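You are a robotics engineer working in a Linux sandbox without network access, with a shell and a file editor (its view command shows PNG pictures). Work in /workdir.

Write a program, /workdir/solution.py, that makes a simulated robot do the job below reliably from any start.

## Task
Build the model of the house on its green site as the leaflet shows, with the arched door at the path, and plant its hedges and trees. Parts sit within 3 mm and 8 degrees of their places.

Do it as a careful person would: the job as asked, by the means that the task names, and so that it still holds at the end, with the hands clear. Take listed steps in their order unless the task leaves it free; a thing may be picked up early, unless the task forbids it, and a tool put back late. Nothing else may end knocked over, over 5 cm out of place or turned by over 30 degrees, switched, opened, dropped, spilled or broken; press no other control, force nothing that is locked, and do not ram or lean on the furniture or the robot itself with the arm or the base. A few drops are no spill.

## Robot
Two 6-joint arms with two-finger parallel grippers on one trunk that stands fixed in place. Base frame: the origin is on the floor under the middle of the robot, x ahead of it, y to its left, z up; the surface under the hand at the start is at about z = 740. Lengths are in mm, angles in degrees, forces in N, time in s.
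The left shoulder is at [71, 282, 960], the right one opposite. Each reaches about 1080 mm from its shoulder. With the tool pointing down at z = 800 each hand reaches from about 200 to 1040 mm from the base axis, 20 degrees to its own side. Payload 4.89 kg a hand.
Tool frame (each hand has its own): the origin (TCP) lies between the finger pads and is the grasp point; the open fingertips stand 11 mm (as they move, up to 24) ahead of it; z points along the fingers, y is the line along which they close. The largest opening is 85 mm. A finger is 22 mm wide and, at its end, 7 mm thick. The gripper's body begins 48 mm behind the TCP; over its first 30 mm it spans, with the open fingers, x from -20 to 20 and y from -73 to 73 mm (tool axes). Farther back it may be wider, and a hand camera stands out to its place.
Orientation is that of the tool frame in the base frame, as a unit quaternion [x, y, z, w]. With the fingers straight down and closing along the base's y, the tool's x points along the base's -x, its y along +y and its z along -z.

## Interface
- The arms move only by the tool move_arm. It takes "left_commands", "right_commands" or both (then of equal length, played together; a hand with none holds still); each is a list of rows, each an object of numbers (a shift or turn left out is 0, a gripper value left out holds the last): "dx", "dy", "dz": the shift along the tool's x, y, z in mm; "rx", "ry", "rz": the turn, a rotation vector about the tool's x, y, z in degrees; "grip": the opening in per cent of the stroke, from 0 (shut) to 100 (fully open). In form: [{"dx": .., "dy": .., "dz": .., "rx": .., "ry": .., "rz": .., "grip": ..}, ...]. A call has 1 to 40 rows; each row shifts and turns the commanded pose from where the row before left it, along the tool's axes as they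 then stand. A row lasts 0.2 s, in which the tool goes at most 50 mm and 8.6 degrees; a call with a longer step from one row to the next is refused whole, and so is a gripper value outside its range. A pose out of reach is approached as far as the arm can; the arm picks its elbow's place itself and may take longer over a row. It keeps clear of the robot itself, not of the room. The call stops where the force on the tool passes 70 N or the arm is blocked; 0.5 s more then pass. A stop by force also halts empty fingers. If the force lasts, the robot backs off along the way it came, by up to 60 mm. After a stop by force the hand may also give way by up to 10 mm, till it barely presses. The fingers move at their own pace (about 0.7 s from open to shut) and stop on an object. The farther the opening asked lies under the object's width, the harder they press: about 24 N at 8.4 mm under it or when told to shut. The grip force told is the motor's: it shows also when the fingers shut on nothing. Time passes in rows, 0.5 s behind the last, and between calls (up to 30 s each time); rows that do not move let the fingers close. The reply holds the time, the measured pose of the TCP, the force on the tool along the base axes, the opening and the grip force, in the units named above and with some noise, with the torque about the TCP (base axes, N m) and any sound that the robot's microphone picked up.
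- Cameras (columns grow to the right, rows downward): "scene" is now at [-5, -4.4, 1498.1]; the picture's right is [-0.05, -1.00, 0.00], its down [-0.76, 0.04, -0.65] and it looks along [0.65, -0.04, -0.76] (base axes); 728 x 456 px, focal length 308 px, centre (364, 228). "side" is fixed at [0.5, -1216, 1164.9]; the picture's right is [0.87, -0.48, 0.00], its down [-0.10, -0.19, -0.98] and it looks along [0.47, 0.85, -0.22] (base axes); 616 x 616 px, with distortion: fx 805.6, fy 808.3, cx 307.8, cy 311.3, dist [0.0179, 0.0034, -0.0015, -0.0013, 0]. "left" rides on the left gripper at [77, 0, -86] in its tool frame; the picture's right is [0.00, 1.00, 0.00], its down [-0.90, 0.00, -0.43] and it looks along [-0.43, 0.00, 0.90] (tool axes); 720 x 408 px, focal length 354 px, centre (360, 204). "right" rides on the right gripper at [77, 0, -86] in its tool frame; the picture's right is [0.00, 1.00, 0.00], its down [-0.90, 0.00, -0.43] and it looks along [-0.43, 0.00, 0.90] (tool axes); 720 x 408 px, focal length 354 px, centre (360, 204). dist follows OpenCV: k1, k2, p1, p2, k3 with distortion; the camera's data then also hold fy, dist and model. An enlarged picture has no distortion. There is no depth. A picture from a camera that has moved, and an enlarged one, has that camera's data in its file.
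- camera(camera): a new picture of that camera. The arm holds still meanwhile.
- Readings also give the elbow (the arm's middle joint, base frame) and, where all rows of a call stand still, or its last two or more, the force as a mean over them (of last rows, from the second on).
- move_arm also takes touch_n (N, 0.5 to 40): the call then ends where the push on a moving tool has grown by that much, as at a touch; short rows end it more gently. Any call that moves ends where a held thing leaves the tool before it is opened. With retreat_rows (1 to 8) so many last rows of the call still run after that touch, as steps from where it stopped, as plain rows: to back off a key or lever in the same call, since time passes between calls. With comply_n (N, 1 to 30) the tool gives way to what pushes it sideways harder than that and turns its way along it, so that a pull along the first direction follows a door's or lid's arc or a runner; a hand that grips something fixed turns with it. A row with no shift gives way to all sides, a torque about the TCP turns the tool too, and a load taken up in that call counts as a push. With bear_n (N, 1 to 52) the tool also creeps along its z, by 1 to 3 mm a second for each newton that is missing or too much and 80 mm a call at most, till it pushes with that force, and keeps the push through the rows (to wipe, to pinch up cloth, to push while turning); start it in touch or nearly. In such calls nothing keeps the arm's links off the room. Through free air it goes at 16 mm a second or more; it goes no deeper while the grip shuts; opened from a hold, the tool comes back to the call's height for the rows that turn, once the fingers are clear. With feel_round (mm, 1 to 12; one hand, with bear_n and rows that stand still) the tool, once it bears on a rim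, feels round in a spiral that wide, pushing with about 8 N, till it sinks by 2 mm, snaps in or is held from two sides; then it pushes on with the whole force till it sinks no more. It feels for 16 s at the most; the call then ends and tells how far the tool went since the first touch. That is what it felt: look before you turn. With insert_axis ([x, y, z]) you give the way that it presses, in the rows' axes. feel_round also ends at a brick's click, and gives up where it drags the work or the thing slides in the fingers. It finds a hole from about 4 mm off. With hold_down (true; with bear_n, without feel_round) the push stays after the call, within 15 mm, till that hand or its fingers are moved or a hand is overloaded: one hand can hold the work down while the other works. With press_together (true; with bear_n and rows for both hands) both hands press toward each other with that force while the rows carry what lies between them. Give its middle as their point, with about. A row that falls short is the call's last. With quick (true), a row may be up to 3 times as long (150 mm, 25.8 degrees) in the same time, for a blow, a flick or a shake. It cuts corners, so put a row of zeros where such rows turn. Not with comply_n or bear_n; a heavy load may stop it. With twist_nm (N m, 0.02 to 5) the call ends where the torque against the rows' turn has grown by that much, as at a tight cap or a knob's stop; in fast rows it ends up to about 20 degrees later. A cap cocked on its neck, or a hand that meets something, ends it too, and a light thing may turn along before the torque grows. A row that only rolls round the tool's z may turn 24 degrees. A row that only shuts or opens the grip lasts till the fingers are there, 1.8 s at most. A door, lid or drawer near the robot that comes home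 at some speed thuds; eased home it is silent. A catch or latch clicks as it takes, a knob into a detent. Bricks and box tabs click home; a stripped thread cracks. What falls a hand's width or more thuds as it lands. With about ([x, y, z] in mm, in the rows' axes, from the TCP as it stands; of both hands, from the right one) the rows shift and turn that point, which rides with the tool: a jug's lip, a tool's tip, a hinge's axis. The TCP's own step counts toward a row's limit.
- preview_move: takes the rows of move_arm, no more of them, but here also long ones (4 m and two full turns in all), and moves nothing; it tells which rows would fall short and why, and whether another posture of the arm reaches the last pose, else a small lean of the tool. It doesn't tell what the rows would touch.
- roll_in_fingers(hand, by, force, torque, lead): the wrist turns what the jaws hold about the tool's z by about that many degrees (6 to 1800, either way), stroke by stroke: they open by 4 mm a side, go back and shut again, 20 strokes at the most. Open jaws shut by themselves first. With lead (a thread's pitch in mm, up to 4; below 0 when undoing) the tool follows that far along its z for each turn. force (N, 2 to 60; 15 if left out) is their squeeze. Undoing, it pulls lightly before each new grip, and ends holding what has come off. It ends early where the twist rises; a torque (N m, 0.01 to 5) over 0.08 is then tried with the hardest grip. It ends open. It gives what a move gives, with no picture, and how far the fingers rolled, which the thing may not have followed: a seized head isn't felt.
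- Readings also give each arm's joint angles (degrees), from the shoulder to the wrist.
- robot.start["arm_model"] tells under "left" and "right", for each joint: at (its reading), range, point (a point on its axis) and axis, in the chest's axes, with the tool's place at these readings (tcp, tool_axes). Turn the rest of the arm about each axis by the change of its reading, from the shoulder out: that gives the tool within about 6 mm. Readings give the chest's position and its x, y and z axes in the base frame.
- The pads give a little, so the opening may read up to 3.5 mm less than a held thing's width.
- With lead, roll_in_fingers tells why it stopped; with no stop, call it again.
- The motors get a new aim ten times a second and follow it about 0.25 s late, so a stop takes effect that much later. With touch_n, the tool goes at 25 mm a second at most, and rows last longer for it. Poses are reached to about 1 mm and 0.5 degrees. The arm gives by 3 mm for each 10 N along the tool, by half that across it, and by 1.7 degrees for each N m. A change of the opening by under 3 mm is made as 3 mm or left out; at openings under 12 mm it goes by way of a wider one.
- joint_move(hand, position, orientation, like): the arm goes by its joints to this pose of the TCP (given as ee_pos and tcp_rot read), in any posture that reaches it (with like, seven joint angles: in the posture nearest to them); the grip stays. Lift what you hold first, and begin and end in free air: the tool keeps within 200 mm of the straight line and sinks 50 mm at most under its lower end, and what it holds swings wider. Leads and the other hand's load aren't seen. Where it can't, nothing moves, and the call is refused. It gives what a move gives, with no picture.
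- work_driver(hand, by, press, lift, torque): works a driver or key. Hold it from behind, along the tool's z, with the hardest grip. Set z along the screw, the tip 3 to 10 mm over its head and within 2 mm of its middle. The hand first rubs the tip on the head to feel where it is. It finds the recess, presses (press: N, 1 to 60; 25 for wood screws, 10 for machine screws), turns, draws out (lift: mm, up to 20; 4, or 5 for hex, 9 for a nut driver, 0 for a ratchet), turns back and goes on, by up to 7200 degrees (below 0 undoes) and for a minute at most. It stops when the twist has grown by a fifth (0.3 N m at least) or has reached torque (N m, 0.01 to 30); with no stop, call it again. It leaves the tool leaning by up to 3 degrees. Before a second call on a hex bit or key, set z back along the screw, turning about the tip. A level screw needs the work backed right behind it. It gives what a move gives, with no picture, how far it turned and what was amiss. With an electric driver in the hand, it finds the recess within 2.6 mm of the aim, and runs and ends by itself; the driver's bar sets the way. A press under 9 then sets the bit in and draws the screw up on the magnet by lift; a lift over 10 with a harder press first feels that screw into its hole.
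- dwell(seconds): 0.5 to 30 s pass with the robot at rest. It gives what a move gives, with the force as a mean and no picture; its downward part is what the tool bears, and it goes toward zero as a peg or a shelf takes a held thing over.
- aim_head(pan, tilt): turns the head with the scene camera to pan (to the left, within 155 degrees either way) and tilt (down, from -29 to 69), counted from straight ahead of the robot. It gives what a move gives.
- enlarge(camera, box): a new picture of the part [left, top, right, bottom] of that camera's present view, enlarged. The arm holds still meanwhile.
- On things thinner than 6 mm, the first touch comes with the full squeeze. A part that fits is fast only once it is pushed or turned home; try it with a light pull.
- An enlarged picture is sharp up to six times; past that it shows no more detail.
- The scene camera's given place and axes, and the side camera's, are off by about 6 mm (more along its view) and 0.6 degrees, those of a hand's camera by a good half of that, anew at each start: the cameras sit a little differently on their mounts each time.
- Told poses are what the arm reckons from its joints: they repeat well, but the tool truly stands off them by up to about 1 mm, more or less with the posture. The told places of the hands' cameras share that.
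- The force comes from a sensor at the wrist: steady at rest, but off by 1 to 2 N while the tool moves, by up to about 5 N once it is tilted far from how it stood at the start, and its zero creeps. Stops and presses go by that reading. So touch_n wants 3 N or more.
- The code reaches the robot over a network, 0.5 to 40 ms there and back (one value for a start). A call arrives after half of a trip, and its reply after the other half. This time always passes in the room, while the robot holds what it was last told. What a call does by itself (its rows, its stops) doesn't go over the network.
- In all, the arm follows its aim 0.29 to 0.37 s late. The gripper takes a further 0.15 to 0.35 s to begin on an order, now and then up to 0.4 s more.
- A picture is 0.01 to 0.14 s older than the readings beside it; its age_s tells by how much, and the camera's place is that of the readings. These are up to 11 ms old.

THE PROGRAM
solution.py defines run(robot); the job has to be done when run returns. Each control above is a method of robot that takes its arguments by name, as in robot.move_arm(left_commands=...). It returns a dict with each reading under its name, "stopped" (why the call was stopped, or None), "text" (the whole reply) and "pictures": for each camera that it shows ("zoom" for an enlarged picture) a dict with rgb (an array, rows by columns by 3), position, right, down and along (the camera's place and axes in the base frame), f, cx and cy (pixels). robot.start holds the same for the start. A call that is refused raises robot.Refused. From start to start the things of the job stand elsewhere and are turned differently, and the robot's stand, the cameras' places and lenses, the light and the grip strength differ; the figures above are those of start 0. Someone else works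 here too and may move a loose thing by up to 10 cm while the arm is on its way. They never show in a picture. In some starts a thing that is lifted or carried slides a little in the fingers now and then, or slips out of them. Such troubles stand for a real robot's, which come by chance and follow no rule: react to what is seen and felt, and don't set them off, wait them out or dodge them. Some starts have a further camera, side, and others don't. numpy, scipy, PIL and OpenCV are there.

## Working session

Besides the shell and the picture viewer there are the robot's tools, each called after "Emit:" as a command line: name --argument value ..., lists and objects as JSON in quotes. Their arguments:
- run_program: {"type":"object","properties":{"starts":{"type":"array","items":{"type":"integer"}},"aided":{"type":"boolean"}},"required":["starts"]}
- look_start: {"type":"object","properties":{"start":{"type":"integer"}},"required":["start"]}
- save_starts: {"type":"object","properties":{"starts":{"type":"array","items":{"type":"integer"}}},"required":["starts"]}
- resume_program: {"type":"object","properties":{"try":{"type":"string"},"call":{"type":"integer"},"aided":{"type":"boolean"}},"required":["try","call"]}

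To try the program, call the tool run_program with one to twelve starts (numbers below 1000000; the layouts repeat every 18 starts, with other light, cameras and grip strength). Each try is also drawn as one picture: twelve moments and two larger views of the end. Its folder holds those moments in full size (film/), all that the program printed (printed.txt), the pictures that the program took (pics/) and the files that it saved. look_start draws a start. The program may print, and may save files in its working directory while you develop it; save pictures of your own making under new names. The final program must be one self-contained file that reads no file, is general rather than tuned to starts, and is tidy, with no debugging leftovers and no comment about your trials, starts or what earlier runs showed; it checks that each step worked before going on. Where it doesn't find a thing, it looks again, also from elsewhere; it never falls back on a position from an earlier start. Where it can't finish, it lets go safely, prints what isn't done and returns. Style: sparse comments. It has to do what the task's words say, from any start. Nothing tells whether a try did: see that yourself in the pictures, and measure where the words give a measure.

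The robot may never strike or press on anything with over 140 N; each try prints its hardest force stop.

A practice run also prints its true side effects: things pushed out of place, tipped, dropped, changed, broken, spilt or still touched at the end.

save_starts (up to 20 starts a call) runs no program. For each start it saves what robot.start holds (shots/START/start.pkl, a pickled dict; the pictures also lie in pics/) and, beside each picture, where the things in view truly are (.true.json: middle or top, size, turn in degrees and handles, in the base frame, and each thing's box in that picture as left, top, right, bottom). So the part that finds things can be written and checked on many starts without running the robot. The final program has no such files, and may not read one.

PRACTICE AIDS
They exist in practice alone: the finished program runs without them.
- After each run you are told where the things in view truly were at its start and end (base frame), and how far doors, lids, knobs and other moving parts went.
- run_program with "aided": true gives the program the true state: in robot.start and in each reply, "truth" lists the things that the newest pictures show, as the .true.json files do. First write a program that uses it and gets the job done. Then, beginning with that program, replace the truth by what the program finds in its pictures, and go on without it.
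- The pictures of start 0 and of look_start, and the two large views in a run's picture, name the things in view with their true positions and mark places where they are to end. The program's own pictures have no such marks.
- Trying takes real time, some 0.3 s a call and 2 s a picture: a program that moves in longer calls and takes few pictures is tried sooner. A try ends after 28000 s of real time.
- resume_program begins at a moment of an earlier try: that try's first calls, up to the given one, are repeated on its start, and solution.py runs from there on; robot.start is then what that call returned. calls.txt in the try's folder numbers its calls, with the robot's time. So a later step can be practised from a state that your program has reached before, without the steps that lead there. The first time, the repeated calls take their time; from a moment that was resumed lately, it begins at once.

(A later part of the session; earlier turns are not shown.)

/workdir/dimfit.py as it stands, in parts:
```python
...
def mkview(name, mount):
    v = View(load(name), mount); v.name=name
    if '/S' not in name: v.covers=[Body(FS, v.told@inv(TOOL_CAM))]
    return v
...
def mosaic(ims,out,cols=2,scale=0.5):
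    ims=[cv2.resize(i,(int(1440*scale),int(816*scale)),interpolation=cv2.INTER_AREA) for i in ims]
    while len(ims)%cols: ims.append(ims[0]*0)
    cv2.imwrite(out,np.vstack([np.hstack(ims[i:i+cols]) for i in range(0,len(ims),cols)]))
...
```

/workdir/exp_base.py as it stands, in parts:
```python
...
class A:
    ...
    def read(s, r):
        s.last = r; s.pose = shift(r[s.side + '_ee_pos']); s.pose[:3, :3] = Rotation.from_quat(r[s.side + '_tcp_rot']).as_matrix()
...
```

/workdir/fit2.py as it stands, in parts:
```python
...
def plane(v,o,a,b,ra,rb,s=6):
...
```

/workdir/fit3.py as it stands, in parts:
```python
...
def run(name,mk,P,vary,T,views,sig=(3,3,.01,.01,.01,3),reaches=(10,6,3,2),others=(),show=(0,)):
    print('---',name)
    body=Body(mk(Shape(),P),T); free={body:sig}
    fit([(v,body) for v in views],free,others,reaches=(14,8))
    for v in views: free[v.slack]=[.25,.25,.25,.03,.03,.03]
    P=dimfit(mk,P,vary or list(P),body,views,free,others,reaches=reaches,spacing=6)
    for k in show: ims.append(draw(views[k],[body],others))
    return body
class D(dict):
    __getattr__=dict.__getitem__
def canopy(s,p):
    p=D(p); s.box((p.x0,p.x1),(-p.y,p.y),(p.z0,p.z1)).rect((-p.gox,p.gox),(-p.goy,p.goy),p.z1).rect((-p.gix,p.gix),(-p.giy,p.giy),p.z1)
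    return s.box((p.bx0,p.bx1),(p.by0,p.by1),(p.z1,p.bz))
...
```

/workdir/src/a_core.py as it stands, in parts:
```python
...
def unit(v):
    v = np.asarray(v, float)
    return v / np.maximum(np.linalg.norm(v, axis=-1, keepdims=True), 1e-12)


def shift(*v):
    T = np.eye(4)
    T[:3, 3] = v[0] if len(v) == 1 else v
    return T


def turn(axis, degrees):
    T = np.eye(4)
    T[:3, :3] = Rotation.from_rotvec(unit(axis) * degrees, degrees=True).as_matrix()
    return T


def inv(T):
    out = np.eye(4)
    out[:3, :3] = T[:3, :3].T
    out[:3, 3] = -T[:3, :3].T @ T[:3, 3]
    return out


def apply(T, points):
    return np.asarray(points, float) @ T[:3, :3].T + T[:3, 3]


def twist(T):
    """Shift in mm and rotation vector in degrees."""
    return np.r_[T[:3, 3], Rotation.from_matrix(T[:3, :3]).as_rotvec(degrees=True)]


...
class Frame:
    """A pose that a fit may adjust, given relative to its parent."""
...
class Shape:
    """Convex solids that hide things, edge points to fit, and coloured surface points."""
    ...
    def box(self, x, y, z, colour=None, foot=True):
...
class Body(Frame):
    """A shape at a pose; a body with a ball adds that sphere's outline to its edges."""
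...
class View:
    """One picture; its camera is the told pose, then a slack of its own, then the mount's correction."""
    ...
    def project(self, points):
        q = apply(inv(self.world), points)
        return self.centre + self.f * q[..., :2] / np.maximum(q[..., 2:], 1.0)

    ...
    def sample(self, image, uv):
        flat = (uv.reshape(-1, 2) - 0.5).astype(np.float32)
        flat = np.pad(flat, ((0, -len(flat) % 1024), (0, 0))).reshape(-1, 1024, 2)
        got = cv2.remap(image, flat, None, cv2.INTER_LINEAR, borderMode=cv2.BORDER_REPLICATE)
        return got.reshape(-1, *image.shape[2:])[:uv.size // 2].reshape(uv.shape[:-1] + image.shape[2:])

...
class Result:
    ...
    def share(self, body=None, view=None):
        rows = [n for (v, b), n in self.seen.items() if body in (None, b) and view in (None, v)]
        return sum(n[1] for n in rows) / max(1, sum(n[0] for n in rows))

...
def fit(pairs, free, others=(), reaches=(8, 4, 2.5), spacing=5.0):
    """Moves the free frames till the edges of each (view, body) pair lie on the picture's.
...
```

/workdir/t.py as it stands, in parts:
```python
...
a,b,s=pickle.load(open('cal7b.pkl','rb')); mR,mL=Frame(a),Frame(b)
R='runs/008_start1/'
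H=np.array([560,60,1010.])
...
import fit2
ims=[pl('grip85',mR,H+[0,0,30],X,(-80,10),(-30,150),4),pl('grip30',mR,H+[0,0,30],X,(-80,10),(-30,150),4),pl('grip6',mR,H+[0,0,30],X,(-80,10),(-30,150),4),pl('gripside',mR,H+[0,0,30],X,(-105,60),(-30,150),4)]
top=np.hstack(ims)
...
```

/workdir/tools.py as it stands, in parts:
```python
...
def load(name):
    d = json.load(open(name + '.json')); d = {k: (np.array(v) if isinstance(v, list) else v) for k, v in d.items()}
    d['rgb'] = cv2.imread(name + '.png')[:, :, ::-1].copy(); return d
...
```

View /workdir/v/a.png

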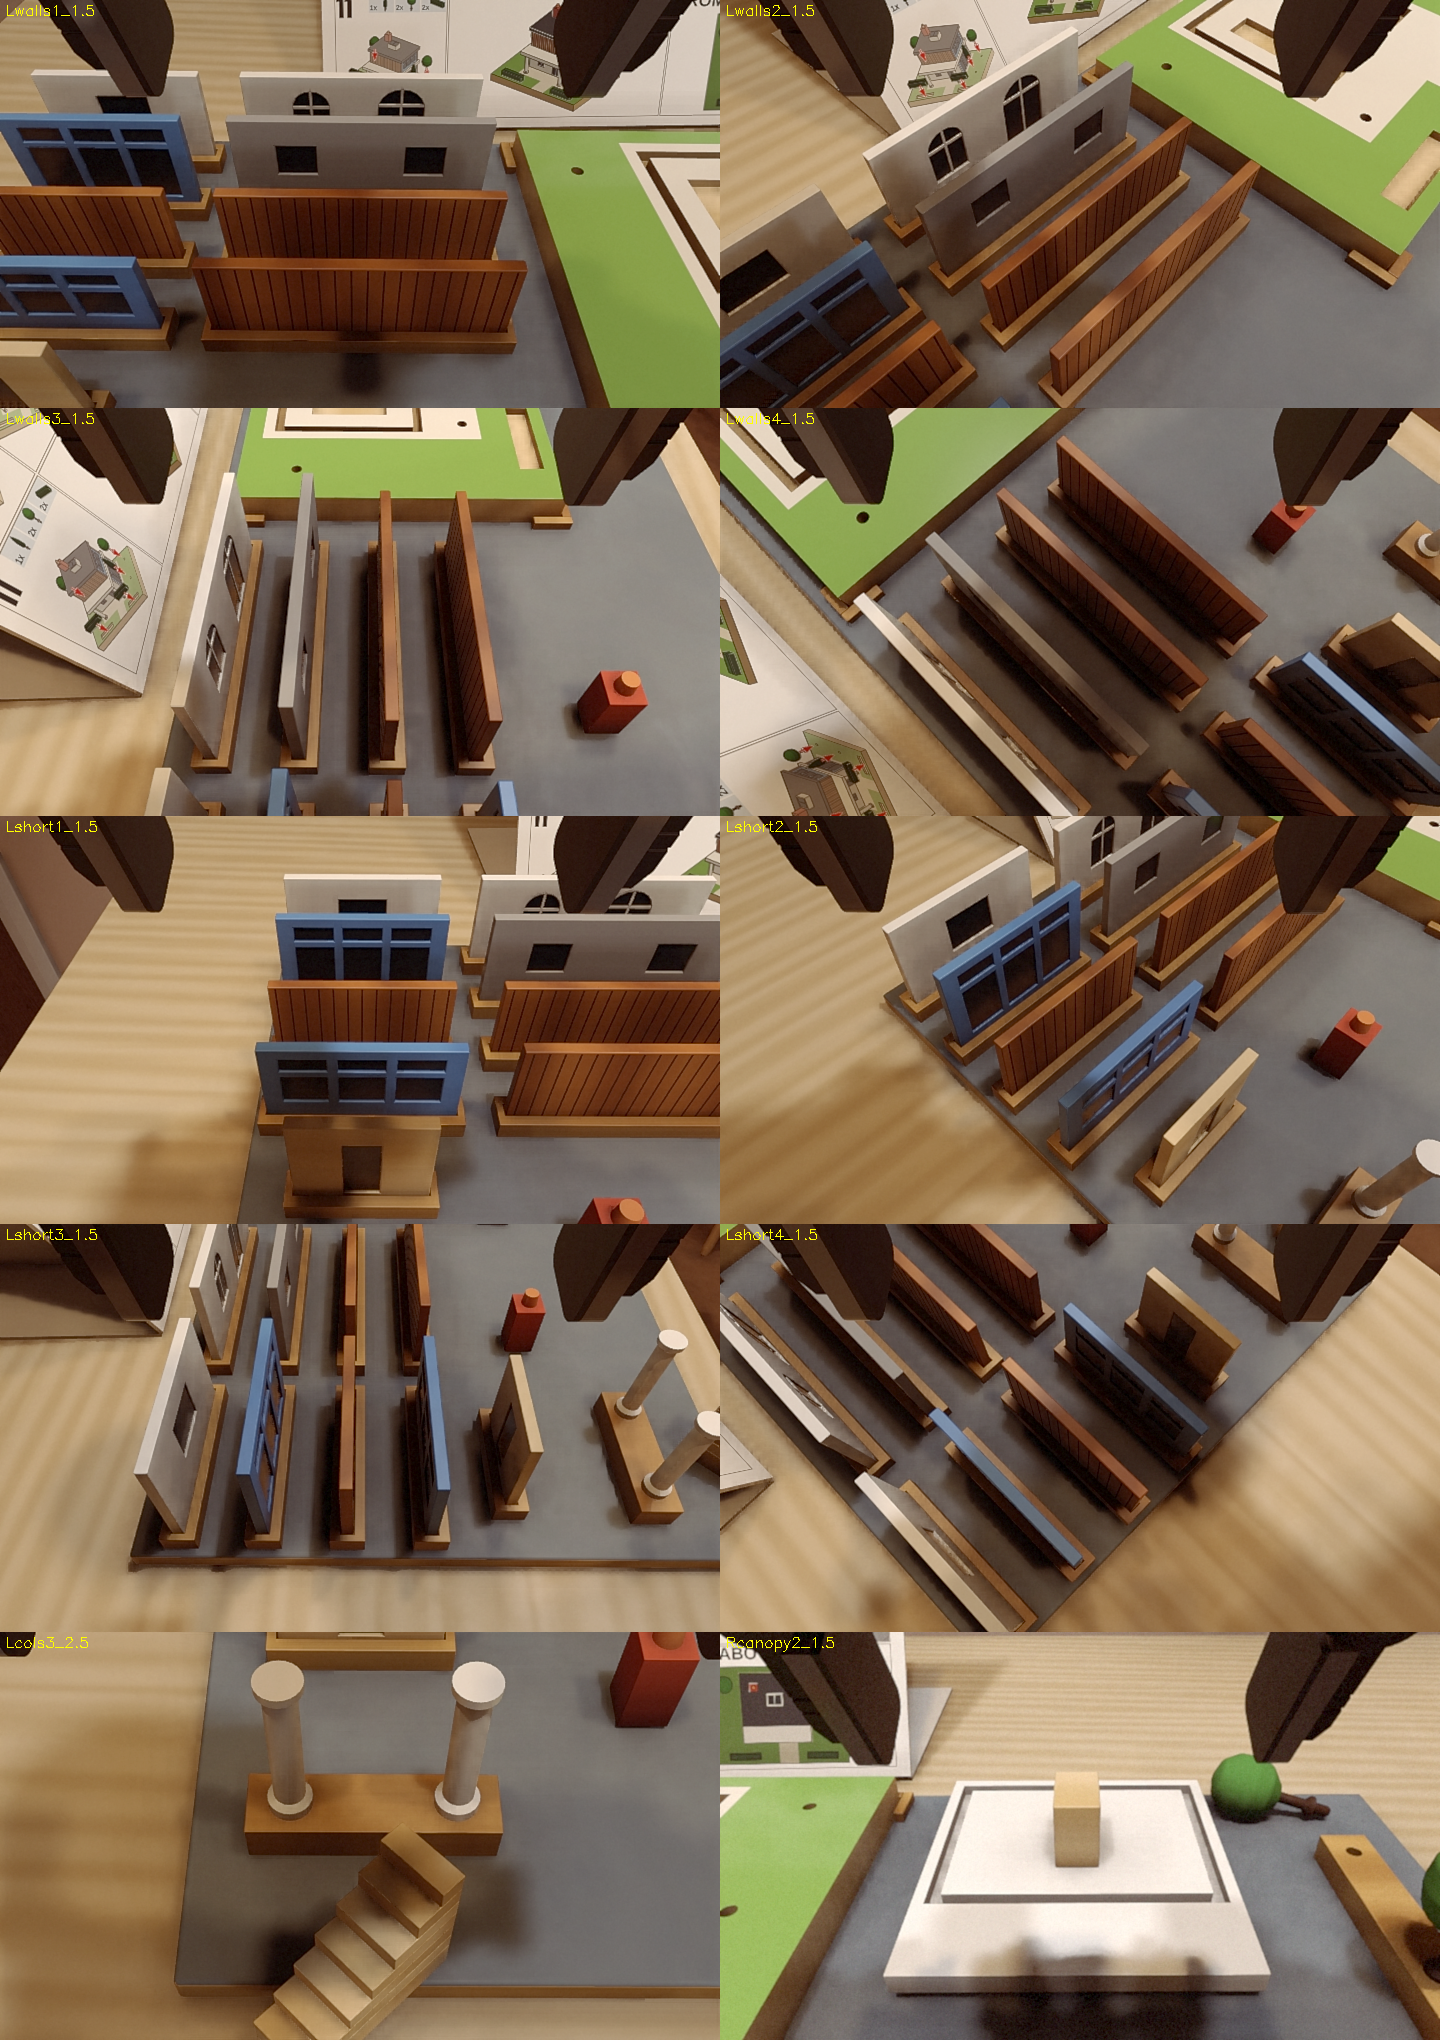

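```bash
cd /workdir && cat > m1.py <<'EOF'
from fit2 import *
from tools import sheet
a,b,s=pickle.load(open('cal7b.pkl','rb')); mR,mL=Frame(a),Frame(b)
def wall(L,H): return Shape().box((-L/2,L/2),(-3,3),(0,H))
ims=[]
def face(v,body,L,H):
    W=body.world; side=np.sign(apply(inv(W),v.eye)[1])
    im=plane(v,apply(W,[0,3*side,0]),W[:3,0],W[:3,2],(-75,75),(-5,72),5); ims.append(im)
Q='runs/010_start1/'
for n,L,H in (('stone_a',140,66),('tall_a',95,66),('low_a',95,54),('part_a',60,58),('sslat_a',95,54)):
    v=View(load(Q+n),mR); body=Body(wall(L,H),shift(560,60,1055-15-H))
    r=fit([(v,body)],{body:[5,1,5,1,3,1]},reaches=(20,12,8,4,2.5)); print(n,r.share(),twist(body.T).round(1)); face(v,body,L,H)
for n,x,y,L,H in (('Lwalls2_1.5',763,192,140,66),('Lshort2_1.5',763,334,95,66)):
    vs=[mkview(R+f'{n[:6]}{k}_1.5',mL) for k in range(5)]; body=Body(wall(L,H),shift(x,y,754)@turn(Z,-90))
    o=[Body(wall(L,66),shift(720,y,754)@turn(Z,-90))]
    r=fit([(v,body) for v in vs],{body:[3,3,3,1,1,1]},o,reaches=(8,4,2.5)); print(n,r.share(),twist(body.T).round(1)); face(vs[2],body,L,H)
v=View(load(Q+'slat_a'),mR)
src=np.float32([[791-540,396-306],[815-540,522-306]])/0.75
ims.append(cv2.resize(v.rgb[:,:,::-1],(750,385)))
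cv2.imwrite('v/a.png',np.vstack([np.hstack(ims[i:i+2]) for i in range(0,8,2)]))
EOF
python3 m1.py
```

```text
stone_a 0.873015873015873 [558.9  61.6 973.3  -0.4   0.5  -0.6]
tall_a 0.9444444444444444 [559.5  60.4 972.1  -0.8   0.3   1. ]
low_a 0.9344262295081968 [561.2  61.3 984.4  -0.4  -0.5   1.5]
part_a 0.9103448275862069 [559.6  59.7 981.7   0.1   0.2   0. ]
sslat_a 0.9285714285714286 [559.1  62.5 984.9  -0.6   0.   -1.3]
Lwalls2_1.5 0.8667400881057269 [763.7 191.5 754.1   0.9  -1.  -90. ]
Lshort2_1.5 0.8882521489971347 [762.7 333.5 754.1   0.1  -0.1 -89.9]
```

View /workdir/v/a.png

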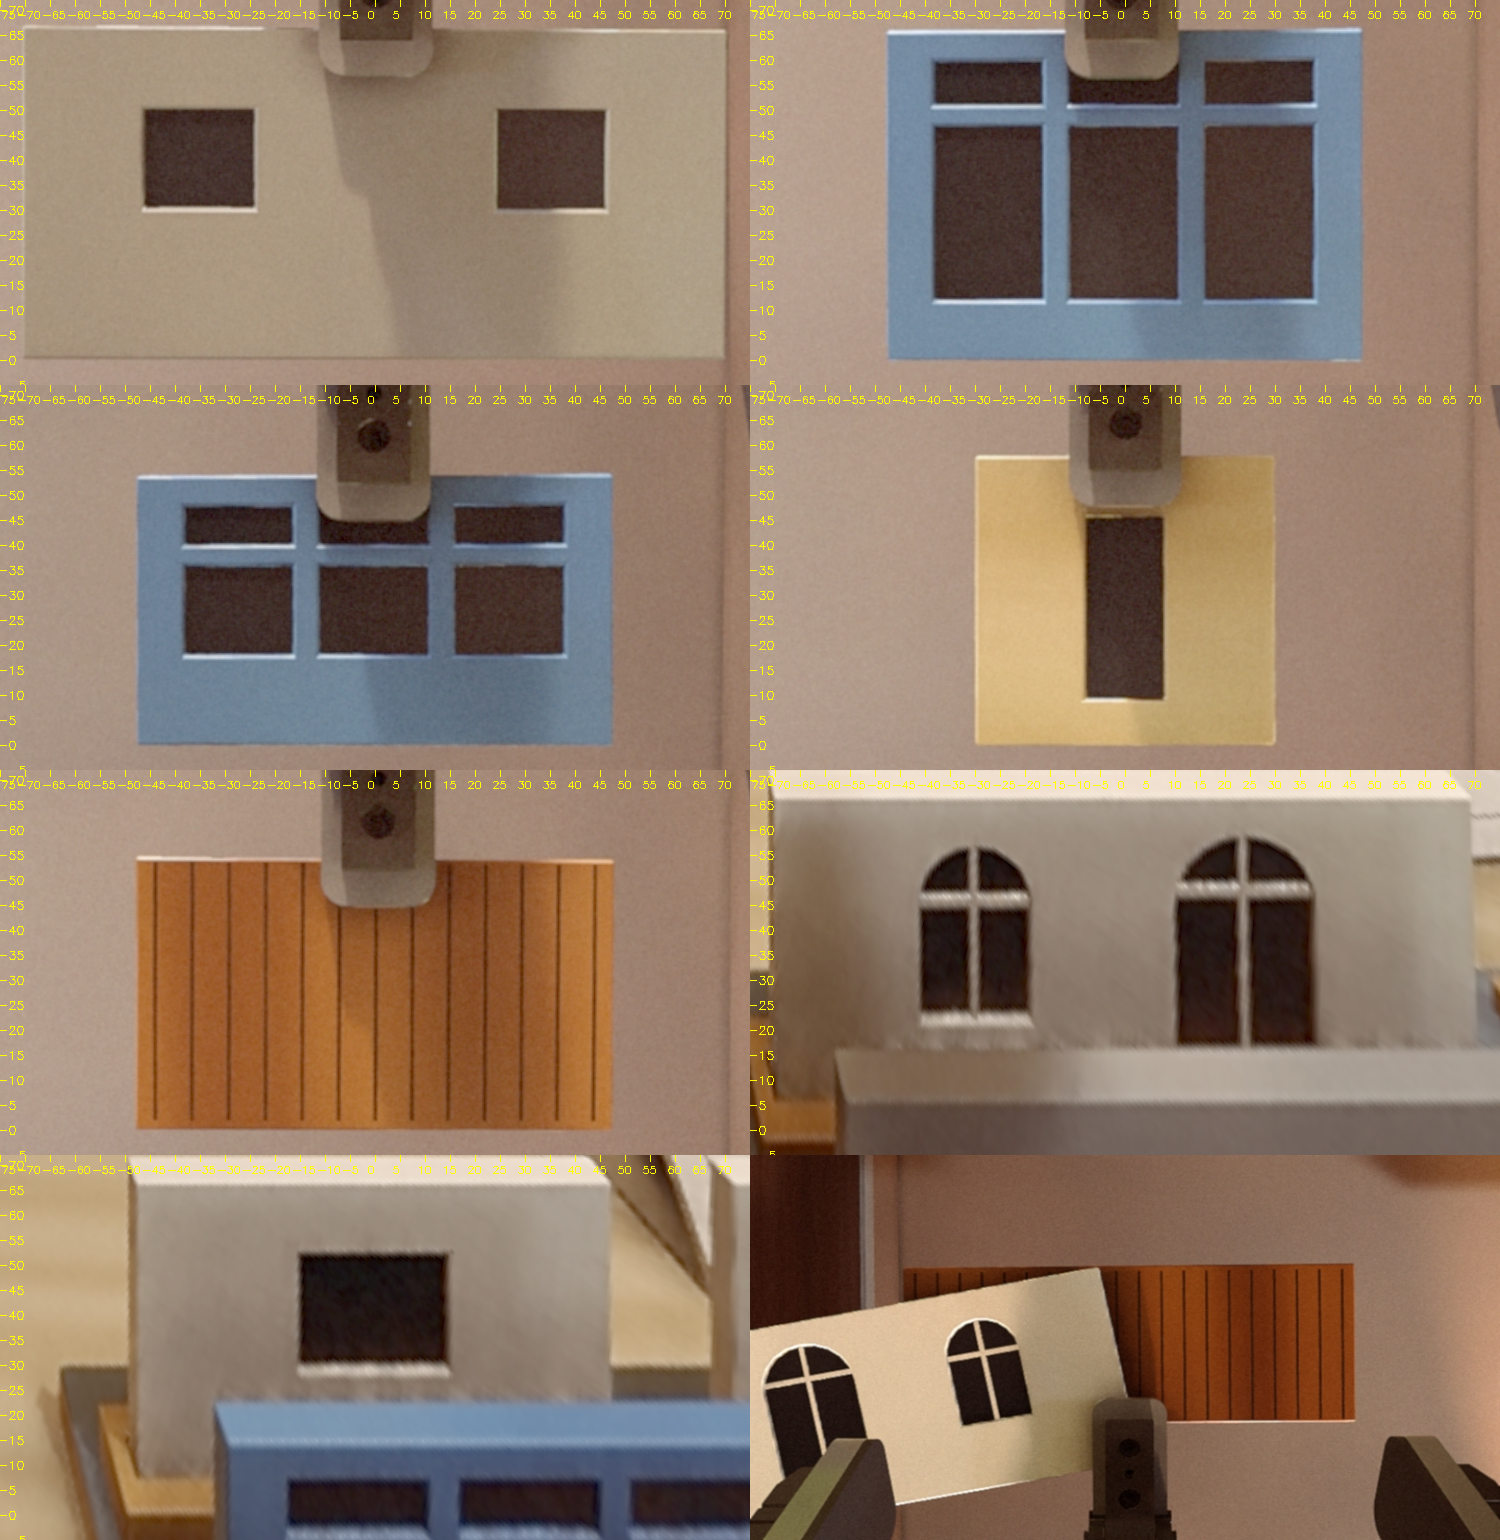

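```bash
cd /workdir && cat > m1.py <<'EOF'
from fit3 import run, D, mR, mL, ims
from fit2 import *
ims.clear()
def box(s,p):
    p=D(p); return s.box((p.x0,p.x1),(p.y0,p.y1),(p.z0,p.z1))
S=shift(699.3,-50.4,773)
def wall(L,H): return Shape().box((-L/2,L/2),(-3,3),(0,H))
walls=[Body(wall(L,H),shift(x,y,754)@turn(Z,90)) for x,y,L,H in ((763,192,140,66),(720,192,140,66),(677,192,140,54),(634,192,140,54),(763,334,95,66),(720,334,95,66),(677,334,95,54),(634,334,95,54),(591,334,60,58))]
fix=(.01,)*6
V=['x0','x1','y0','y1','z1']
run('stand634',box,dict(x0=-75,x1=-57,y0=167,y1=317,z0=-22,z1=-12),V,S,[mkview(R+f'Lwalls{k}_1.5',mL) for k in range(5)],fix,others=walls,reaches=(6,3,2),show=(2,))
run('stand591',box,dict(x0=-118,x1=-100,y0=349,y1=419,z0=-22,z1=-12),V,S,[mkview(R+f'Lshort{k}_1.5',mL) for k in range(5)],fix,others=walls,reaches=(6,3,2),show=(2,))
run('cols',box,dict(x0=-195,x1=-175,y0=342,y1=418,z0=-22,z1=-7),V,S,[mkview(R+f'Lcols{k}_2.5',mL) for k in range(5)],fix,reaches=(14,8,3,2),show=(3,))
run('trees',box,dict(x0=-170,x1=20,y0=-428,y1=-404,z0=-22,z1=-7),V,S,[mkview(R+f'Rtrees{k}_2',mR) for k in range(3)]+[mkview(R+f'Rcanopy{k}_1.5',mR) for k in range(4)]+[mkview(R+f'Rroof{k}_1.7',mR) for k in range(4)],fix,reaches=(12,8,3,2),show=(0,))
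vs=[mkview(R+f'Lcols{k}_2.5',mL) for k in range(5)]+[mkview(R+f'Lshort{k}_1.5',mL) for k in range(5)]+[mkview(R+f'Rcanopy{k}_1.5',mR) for k in range(4)]+[mkview(R+f'Rroof{k}_1.7',mR) for k in range(4)]+[mkview(R+f'Rtrees{k}_2',mR) for k in range(3)]
run('board',box,dict(x0=-242,x1=80,y0=-455,y1=443,z0=-34,z1=-22),V+['z0'],S,vs,fix,reaches=(25,14,8,3,2),others=walls,show=(3,8,12,18))
mosaic(ims,'v/a.png')
EOF
sed -i 's/^run(\x27canopy/if __name__=="__main__": run(\x27canopy/' fit3.py; python3 - <<'EOF'
import re
s=open('/workdir/fit3.py').read()
head=s[:s.index('def canopy')]
open('/workdir/fit3h.py','w').write(head)
EOF
sed -i 's/from fit3 import/from fit3h import/' m1.py; python3 m1.py
```

```text
--- stand634
n 497 rms 0.368 x0=-75.07(0.19) x1=-57.91(0.17) y0=167.80(0.22) y1=315.83(0.16) z1=-11.55(0.16)
pose [699.31 -50.4  773.01   0.03   0.    -0.04]
--- stand591
n 266 rms 0.258 x0=-117.68(0.18) x1=-100.03(0.17) y0=349.86(0.19) y1=417.72(0.17) z1=-11.23(0.21)
pose [699.3  -50.4  773.     0.01   0.    -0.01]
--- cols
n 793 rms 0.325 x0=-195.46(0.15) x1=-173.62(0.16) y0=339.85(0.16) y1=419.81(0.14) z1=-7.16(0.07)
pose [699.29 -50.4  772.99  -0.1   -0.05   0.03]
--- trees
n 1108 rms 0.307 x0=-169.77(0.18) x1=20.65(0.20) y0=-427.70(0.14) y1=-403.51(0.12) z1=-7.39(0.05)
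pose [699.3  -50.38 772.99   0.05  -0.01   0.  ]
--- board
n 2240 rms 0.473 x0=-240.69(0.11) x1=79.89(0.18) y0=-459.38(0.18) y1=440.99(0.11) z1=-24.15(0.17) z0=-33.45(0.19)
pose [699.3  -50.41 773.02  -0.25   0.02   0.08]
```

View /workdir/v/a.png

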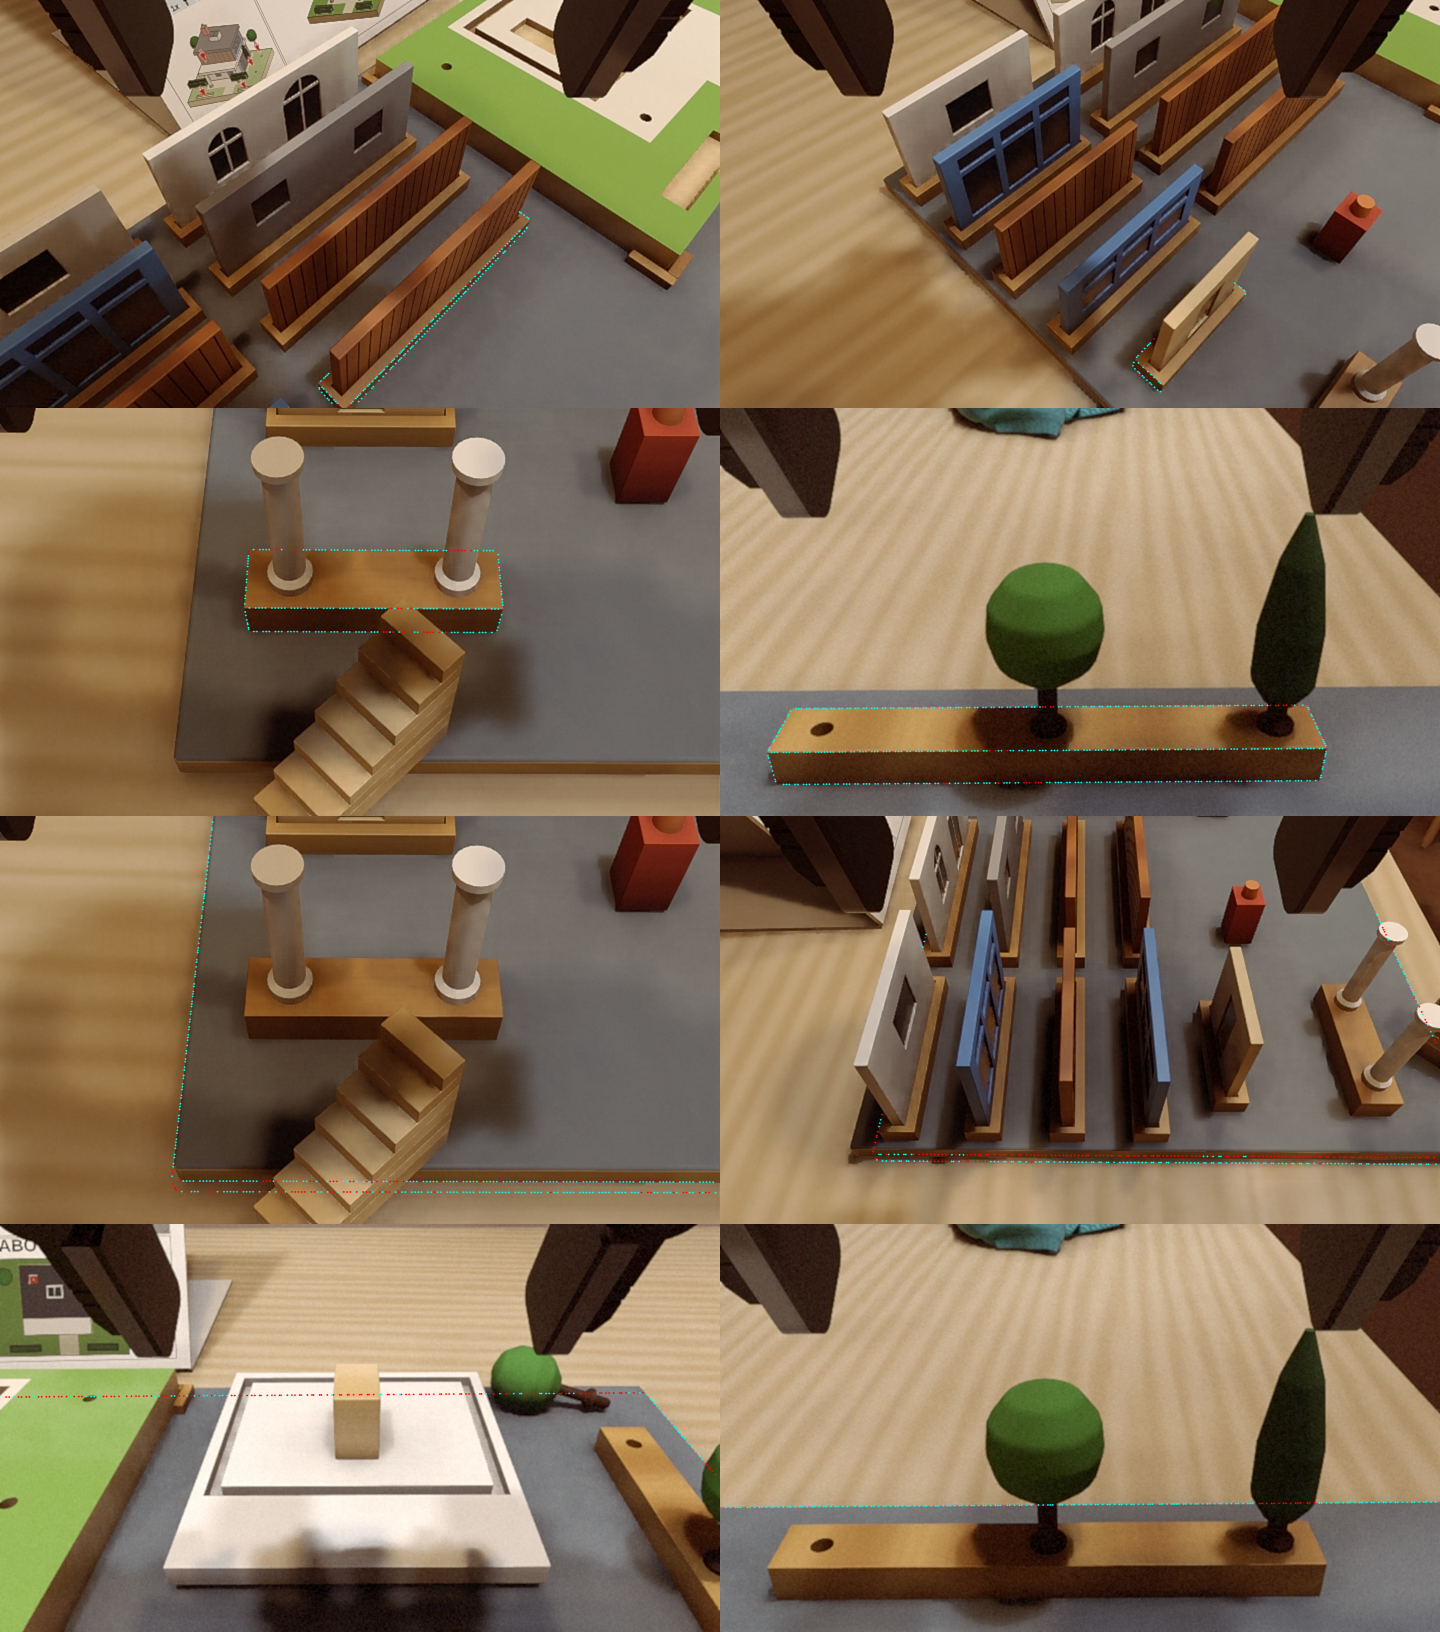

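```bash
cd /workdir && cat > m1.py <<'EOF'
from fit3h import run, D, mR, mL, ims
from fit2 import *
def box(s,p):
    p=D(p); return s.box((p.x0,p.x1),(p.y0,p.y1),(p.z0,p.z1))
S=shift(699.3,-50.4,773)
fix=(.001,)*6
vs=[mkview(R+f'Lcols{k}_2.5',mL) for k in range(5)]+[mkview(R+f'Lshort{k}_1.5',mL) for k in range(5)]+[mkview(R+f'Rcanopy{k}_1.5',mR) for k in range(4)]+[mkview(R+f'Rroof{k}_1.7',mR) for k in range(4)]+[mkview(R+f'Rtrees{k}_2',mR) for k in range(3)]
run('board',box,dict(x0=-236,x1=87,y0=-458,y1=440,z0=-34,z1=-22),['x0','x1','y0','y1'],S,vs,fix,reaches=(10,6,3,2),show=())
from tools import *
ims=[]
for k in range(18):
    p=load(f'shots/{k}/pics/000_scene'); im=p['rgb'][:,:,::-1]
    ims.append(cv2.resize(im[20:260,130:610],(480,240)))
    cv2.putText(ims[-1],str(k),(5,15),0,.6,(0,255,255))
cv2.imwrite('v/a.png',np.vstack([np.hstack(ims[i:i+3]) for i in range(0,18,3)]))
EOF
ls shots/3 shots/3/pics; python3 m1.py; cat shots/1/pics/000_scene.true.json | head -c 1500
```

```text
shots/3:
pics
start.pkl

shots/3/pics:
000_left.json
000_left.png
000_left.true.json
000_right.json
000_right.png
000_right.true.json
000_scene.json
000_scene.png
000_scene.true.json
000_side.json
000_side.png
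000_side.true.json
--- board
n 2407 rms 0.537 x0=-238.35(0.10) x1=89.31(0.12) y0=-459.36(0.15) y1=439.47(0.10)
pose [699.3 -50.4 773.   -0.    0.    0. ]
{"time_s": 0.0, "things": [{"name": "arched wall", "centre": [763.0, 192.0, 788.0], "size": [140.0, 6.0, 66.0], "yaw": -90.0, "tilt": 0, "foot_top_z": [755.0, 821.0], "box": [253, 175, 302, 190]}, {"name": "stone wall", "centre": [720.0, 192.0, 788.0], "size": [140.0, 6.0, 66.0], "yaw": -90.0, "tilt": 0, "foot_top_z": [755.0, 821.0], "box": [251, 184, 301, 200]}, {"name": "long slatted wall", "centre": [677.0, 192.0, 782.0], "size": [140.0, 6.0, 54.0], "yaw": -90.0, "tilt": 0, "foot_top_z": [755.0, 809.0], "box": [250, 197, 301, 210]}, {"name": "long slatted wall", "centre": [634.0, 192.0, 782.0], "size": [140.0, 6.0, 54.0], "yaw": -90.0, "tilt": 0, "foot_top_z": [755.0, 809.0], "box": [249, 208, 301, 223]}, {"name": "short white wall", "centre": [763.0, 334.0, 788.0], "size": [95.0, 6.0, 66.0], "yaw": -90.0, "tilt": 0, "foot_top_z": [755.0, 821.0], "box": [215, 178, 250, 193]}, {"name": "tall glazed wall", "centre": [720.0, 334.0, 788.0], "size": [95.0, 6.0, 66.0], "yaw": -90.0, "tilt": 0, "foot_top_z": [755.0, 821.0], "box": [210, 188, 248, 203]}, {"name": "short slatted wall", "centre": [677.0, 334.0, 782.0], "size": [95.0, 6.0, 54.0], "yaw": -90.0, "tilt": 0, "foot_top_z": [755.0, 809.0], "box": [209, 201, 247, 213]}, {"name": "low glazed wall", "centre": [634.0, 334.0, 782.0], "size": [95.0, 6.0, 54.0], "yaw": -90.0, "tilt": 0, "foot_top_z": [755.0, 809.0], "box": [206, 212, 245, 224]}, {"name": "partition", "centre": [591.0, 334.0, 784.0], "size": [60.0, 6.0, 58.0], "ya
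```

View /workdir/v/a.png

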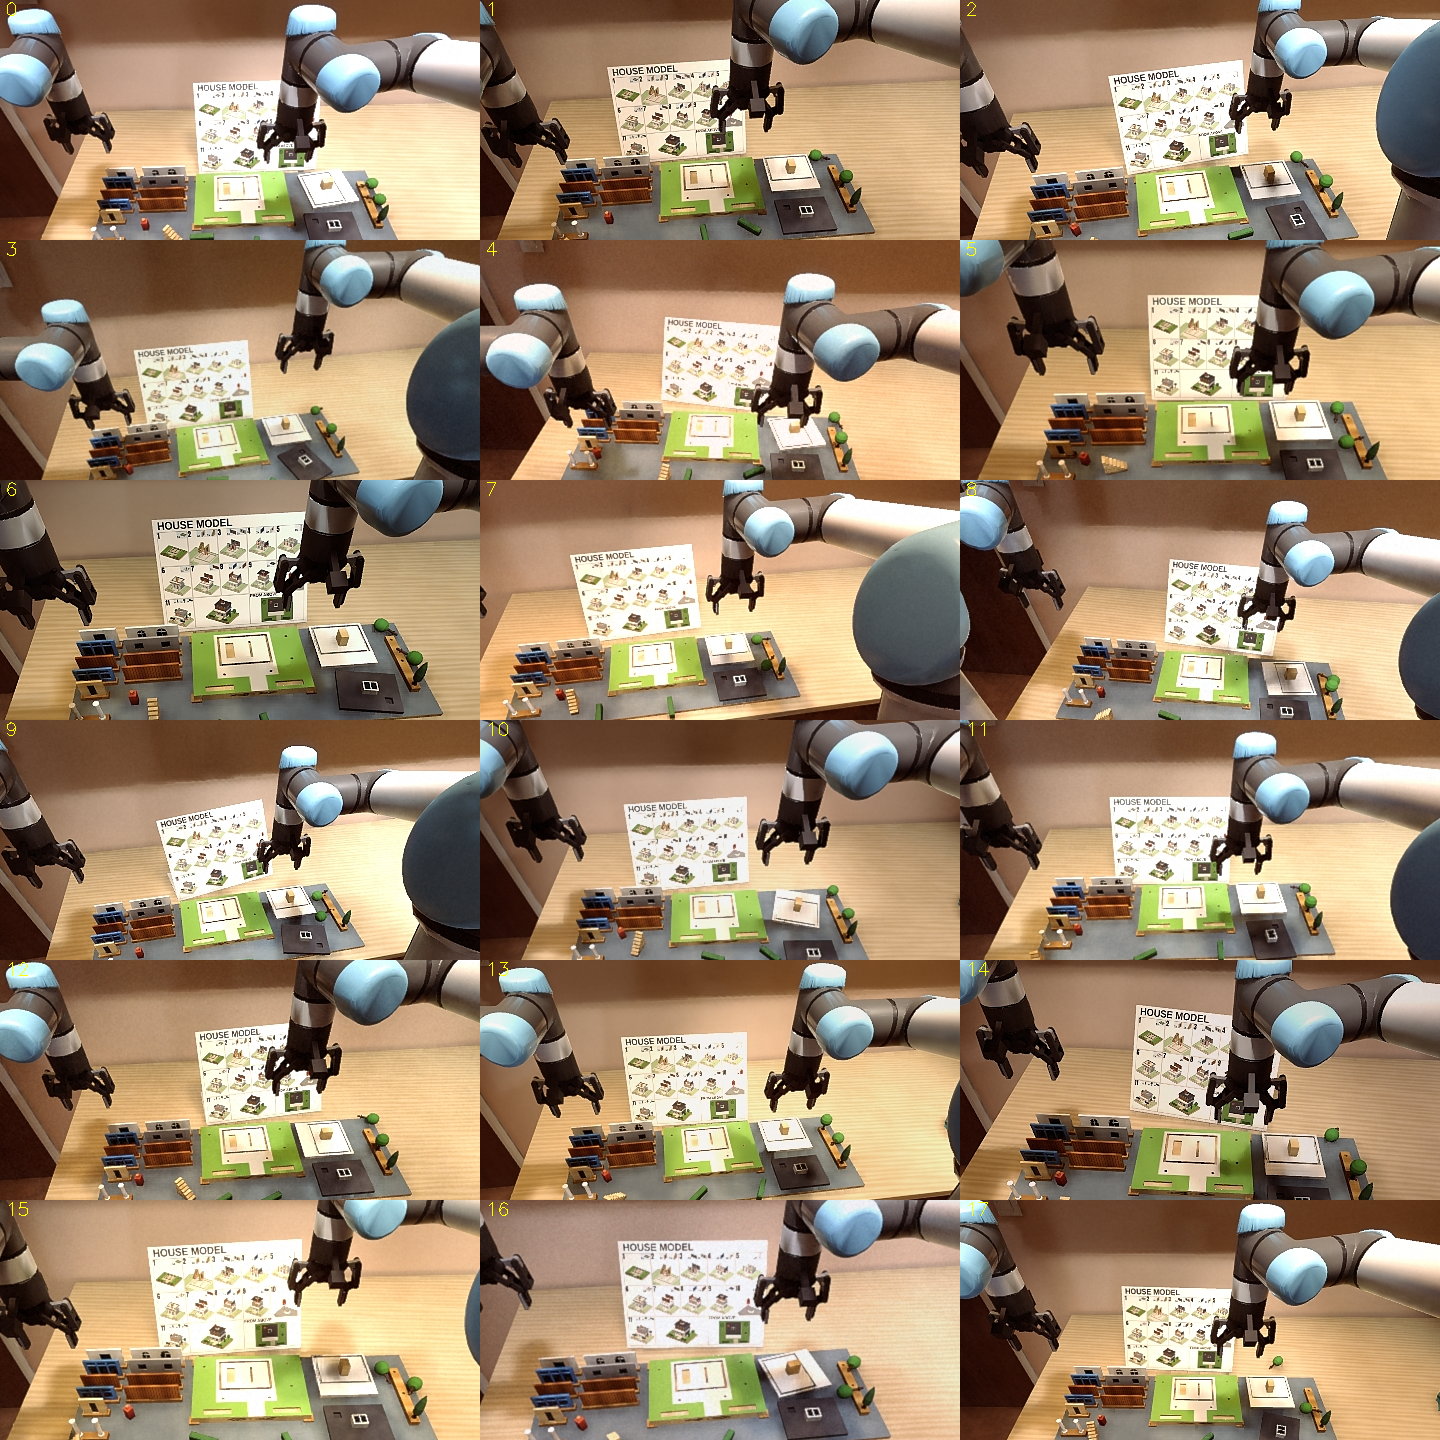

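```bash
cd /workdir && cat > m1.py <<'EOF'
from fit2 import *
a,b,s=pickle.load(open('cal7b.pkl','rb')); mR,mL=Frame(a),Frame(b)
Q='runs/008_start1/'
ims=[]
def pl(v,o,a,ra,rb,s=3.5):
    u=ra[0]+(np.arange(int((ra[1]-ra[0])*s))+.5)/s; w=rb[1]-(np.arange(int((rb[1]-rb[0])*s))+.5)/s
    P=np.array(o)+u[None,:,None]*unit(a)+w[:,None,None]*Z
    im=v.sample(v.rgb,v.project(P))[:,:,::-1]; im=(255*(im/255.)**.5).astype(np.uint8).copy()
    for k in range(int(np.ceil(rb[0]/10))*10,int(rb[1]),10):
        r=int((rb[1]-k)*s); im[r,::4]=(0,255,255); cv2.putText(im,str(-k),(2,r+4),0,.4,(0,255,255))
    for k in range(int(np.ceil(ra[0]/10))*10,int(ra[1]),10):
        c=int((k-ra[0])*s); im[::4,c]=(0,255,255); cv2.putText(im,str(k),(c-8,12),0,.35,(0,255,255))
    return im
for n in ('grip6','grip30','grip85'):
    ims.append(pl(View(load(Q+n),mR),(560,50,1040),X,(-15,85),(-30,150),4.5))
ims.append(pl(View(load(Q+'gripside'),mR),(560,55,1040),-X,(-65,110),(-30,150),4.5))
cv2.imwrite('v/a.png',np.hstack(ims))
EOF
python3 m1.py
```

```text
Traceback (most recent call last):
  File "/workdir/m1.py", line 15, in <module>
    ims.append(pl(View(load(Q+n),mR),(560,50,1040),X,(-15,85),(-30,150),4.5))
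               ~~^^^^^^^^^^^^^^^^^^^^^^^^^^^^^^^^^^^^^^^^^^^^^^^^^^^^^^^^^^^
  File "/workdir/m1.py", line 10, in pl
    r=int((rb[1]-k)*s); im[r,::4]=(0,255,255); cv2.putText(im,str(-k),(2,r+4),0,.4,(0,255,255))
                        ~~^^^^^^^
IndexError: index 810 is out of bounds for axis 0 with size 810
```

View /workdir/v/a.png

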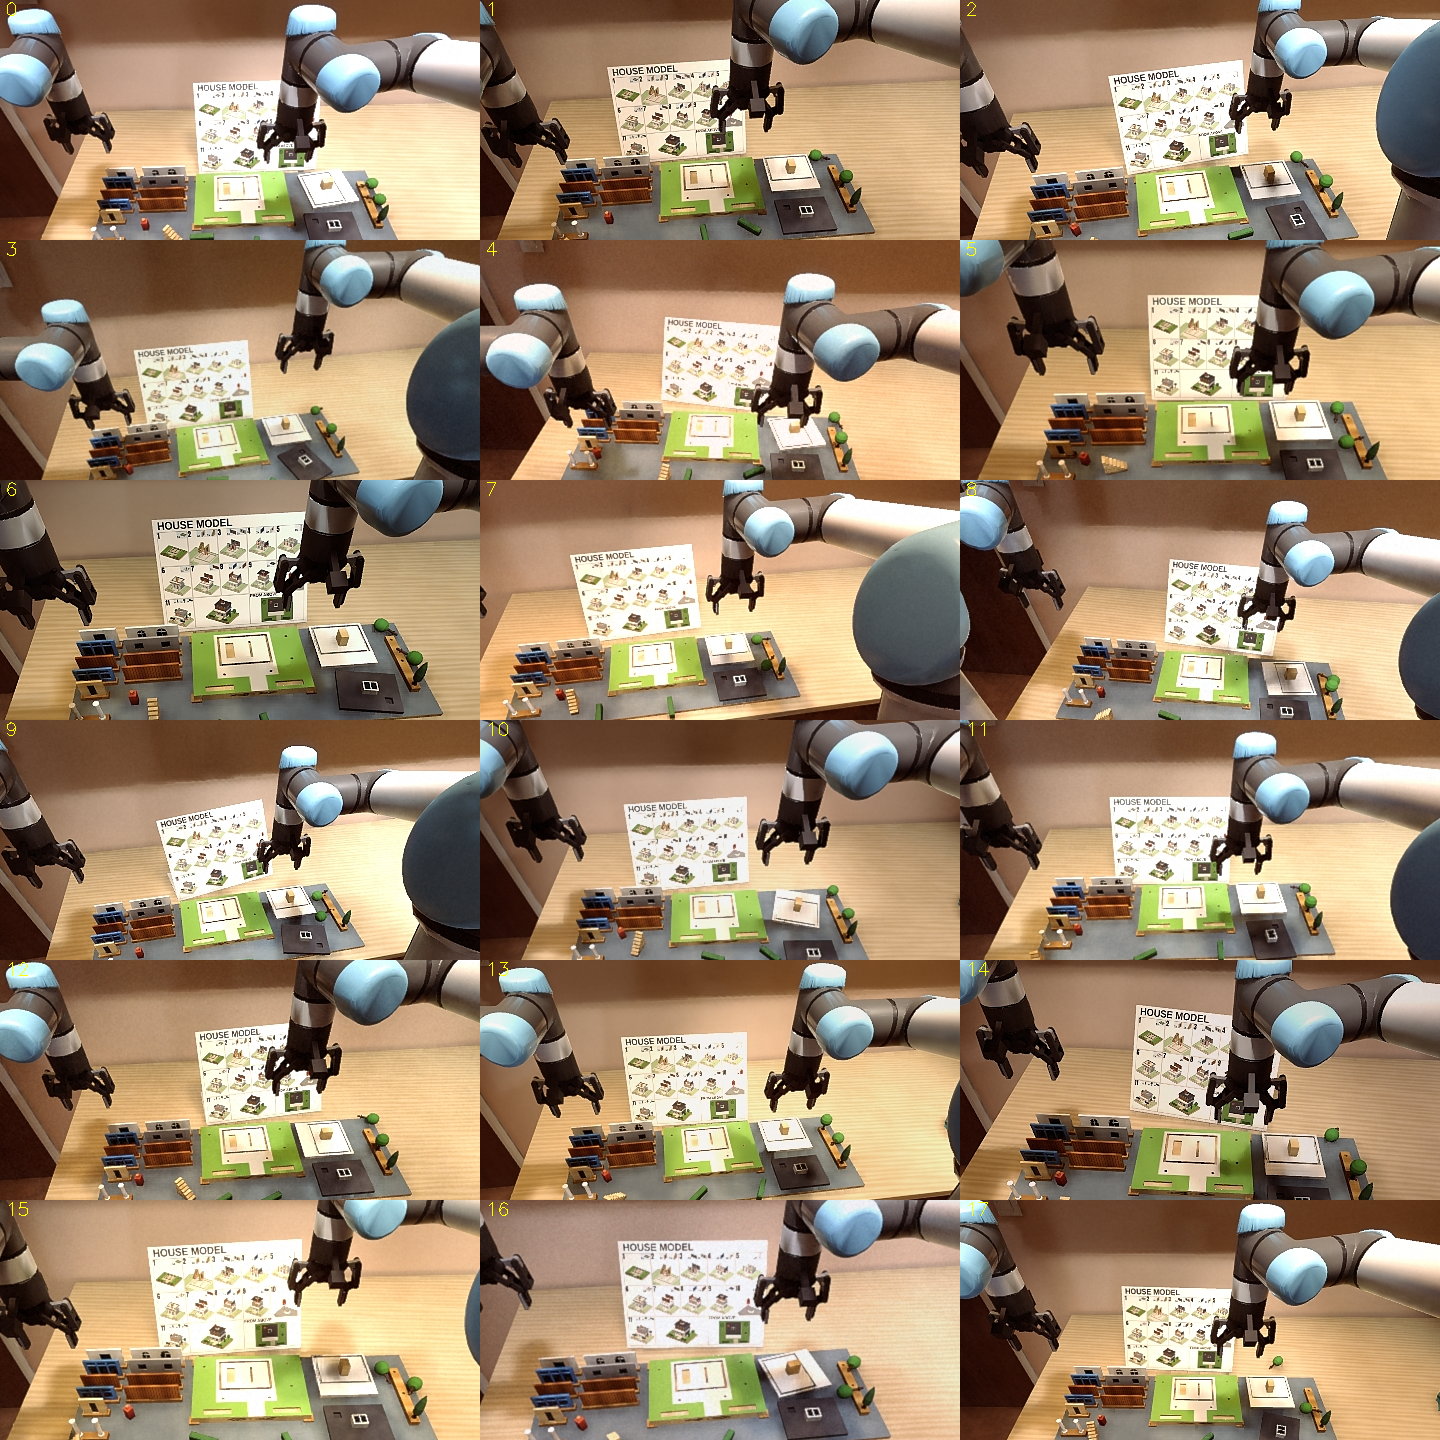

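```bash
cd /workdir && sed -i 's/(-30,150)/(-31,150)/g' m1.py && python3 m1.py && mv v/a.png v/grip.png
```

```text
(no output)
```

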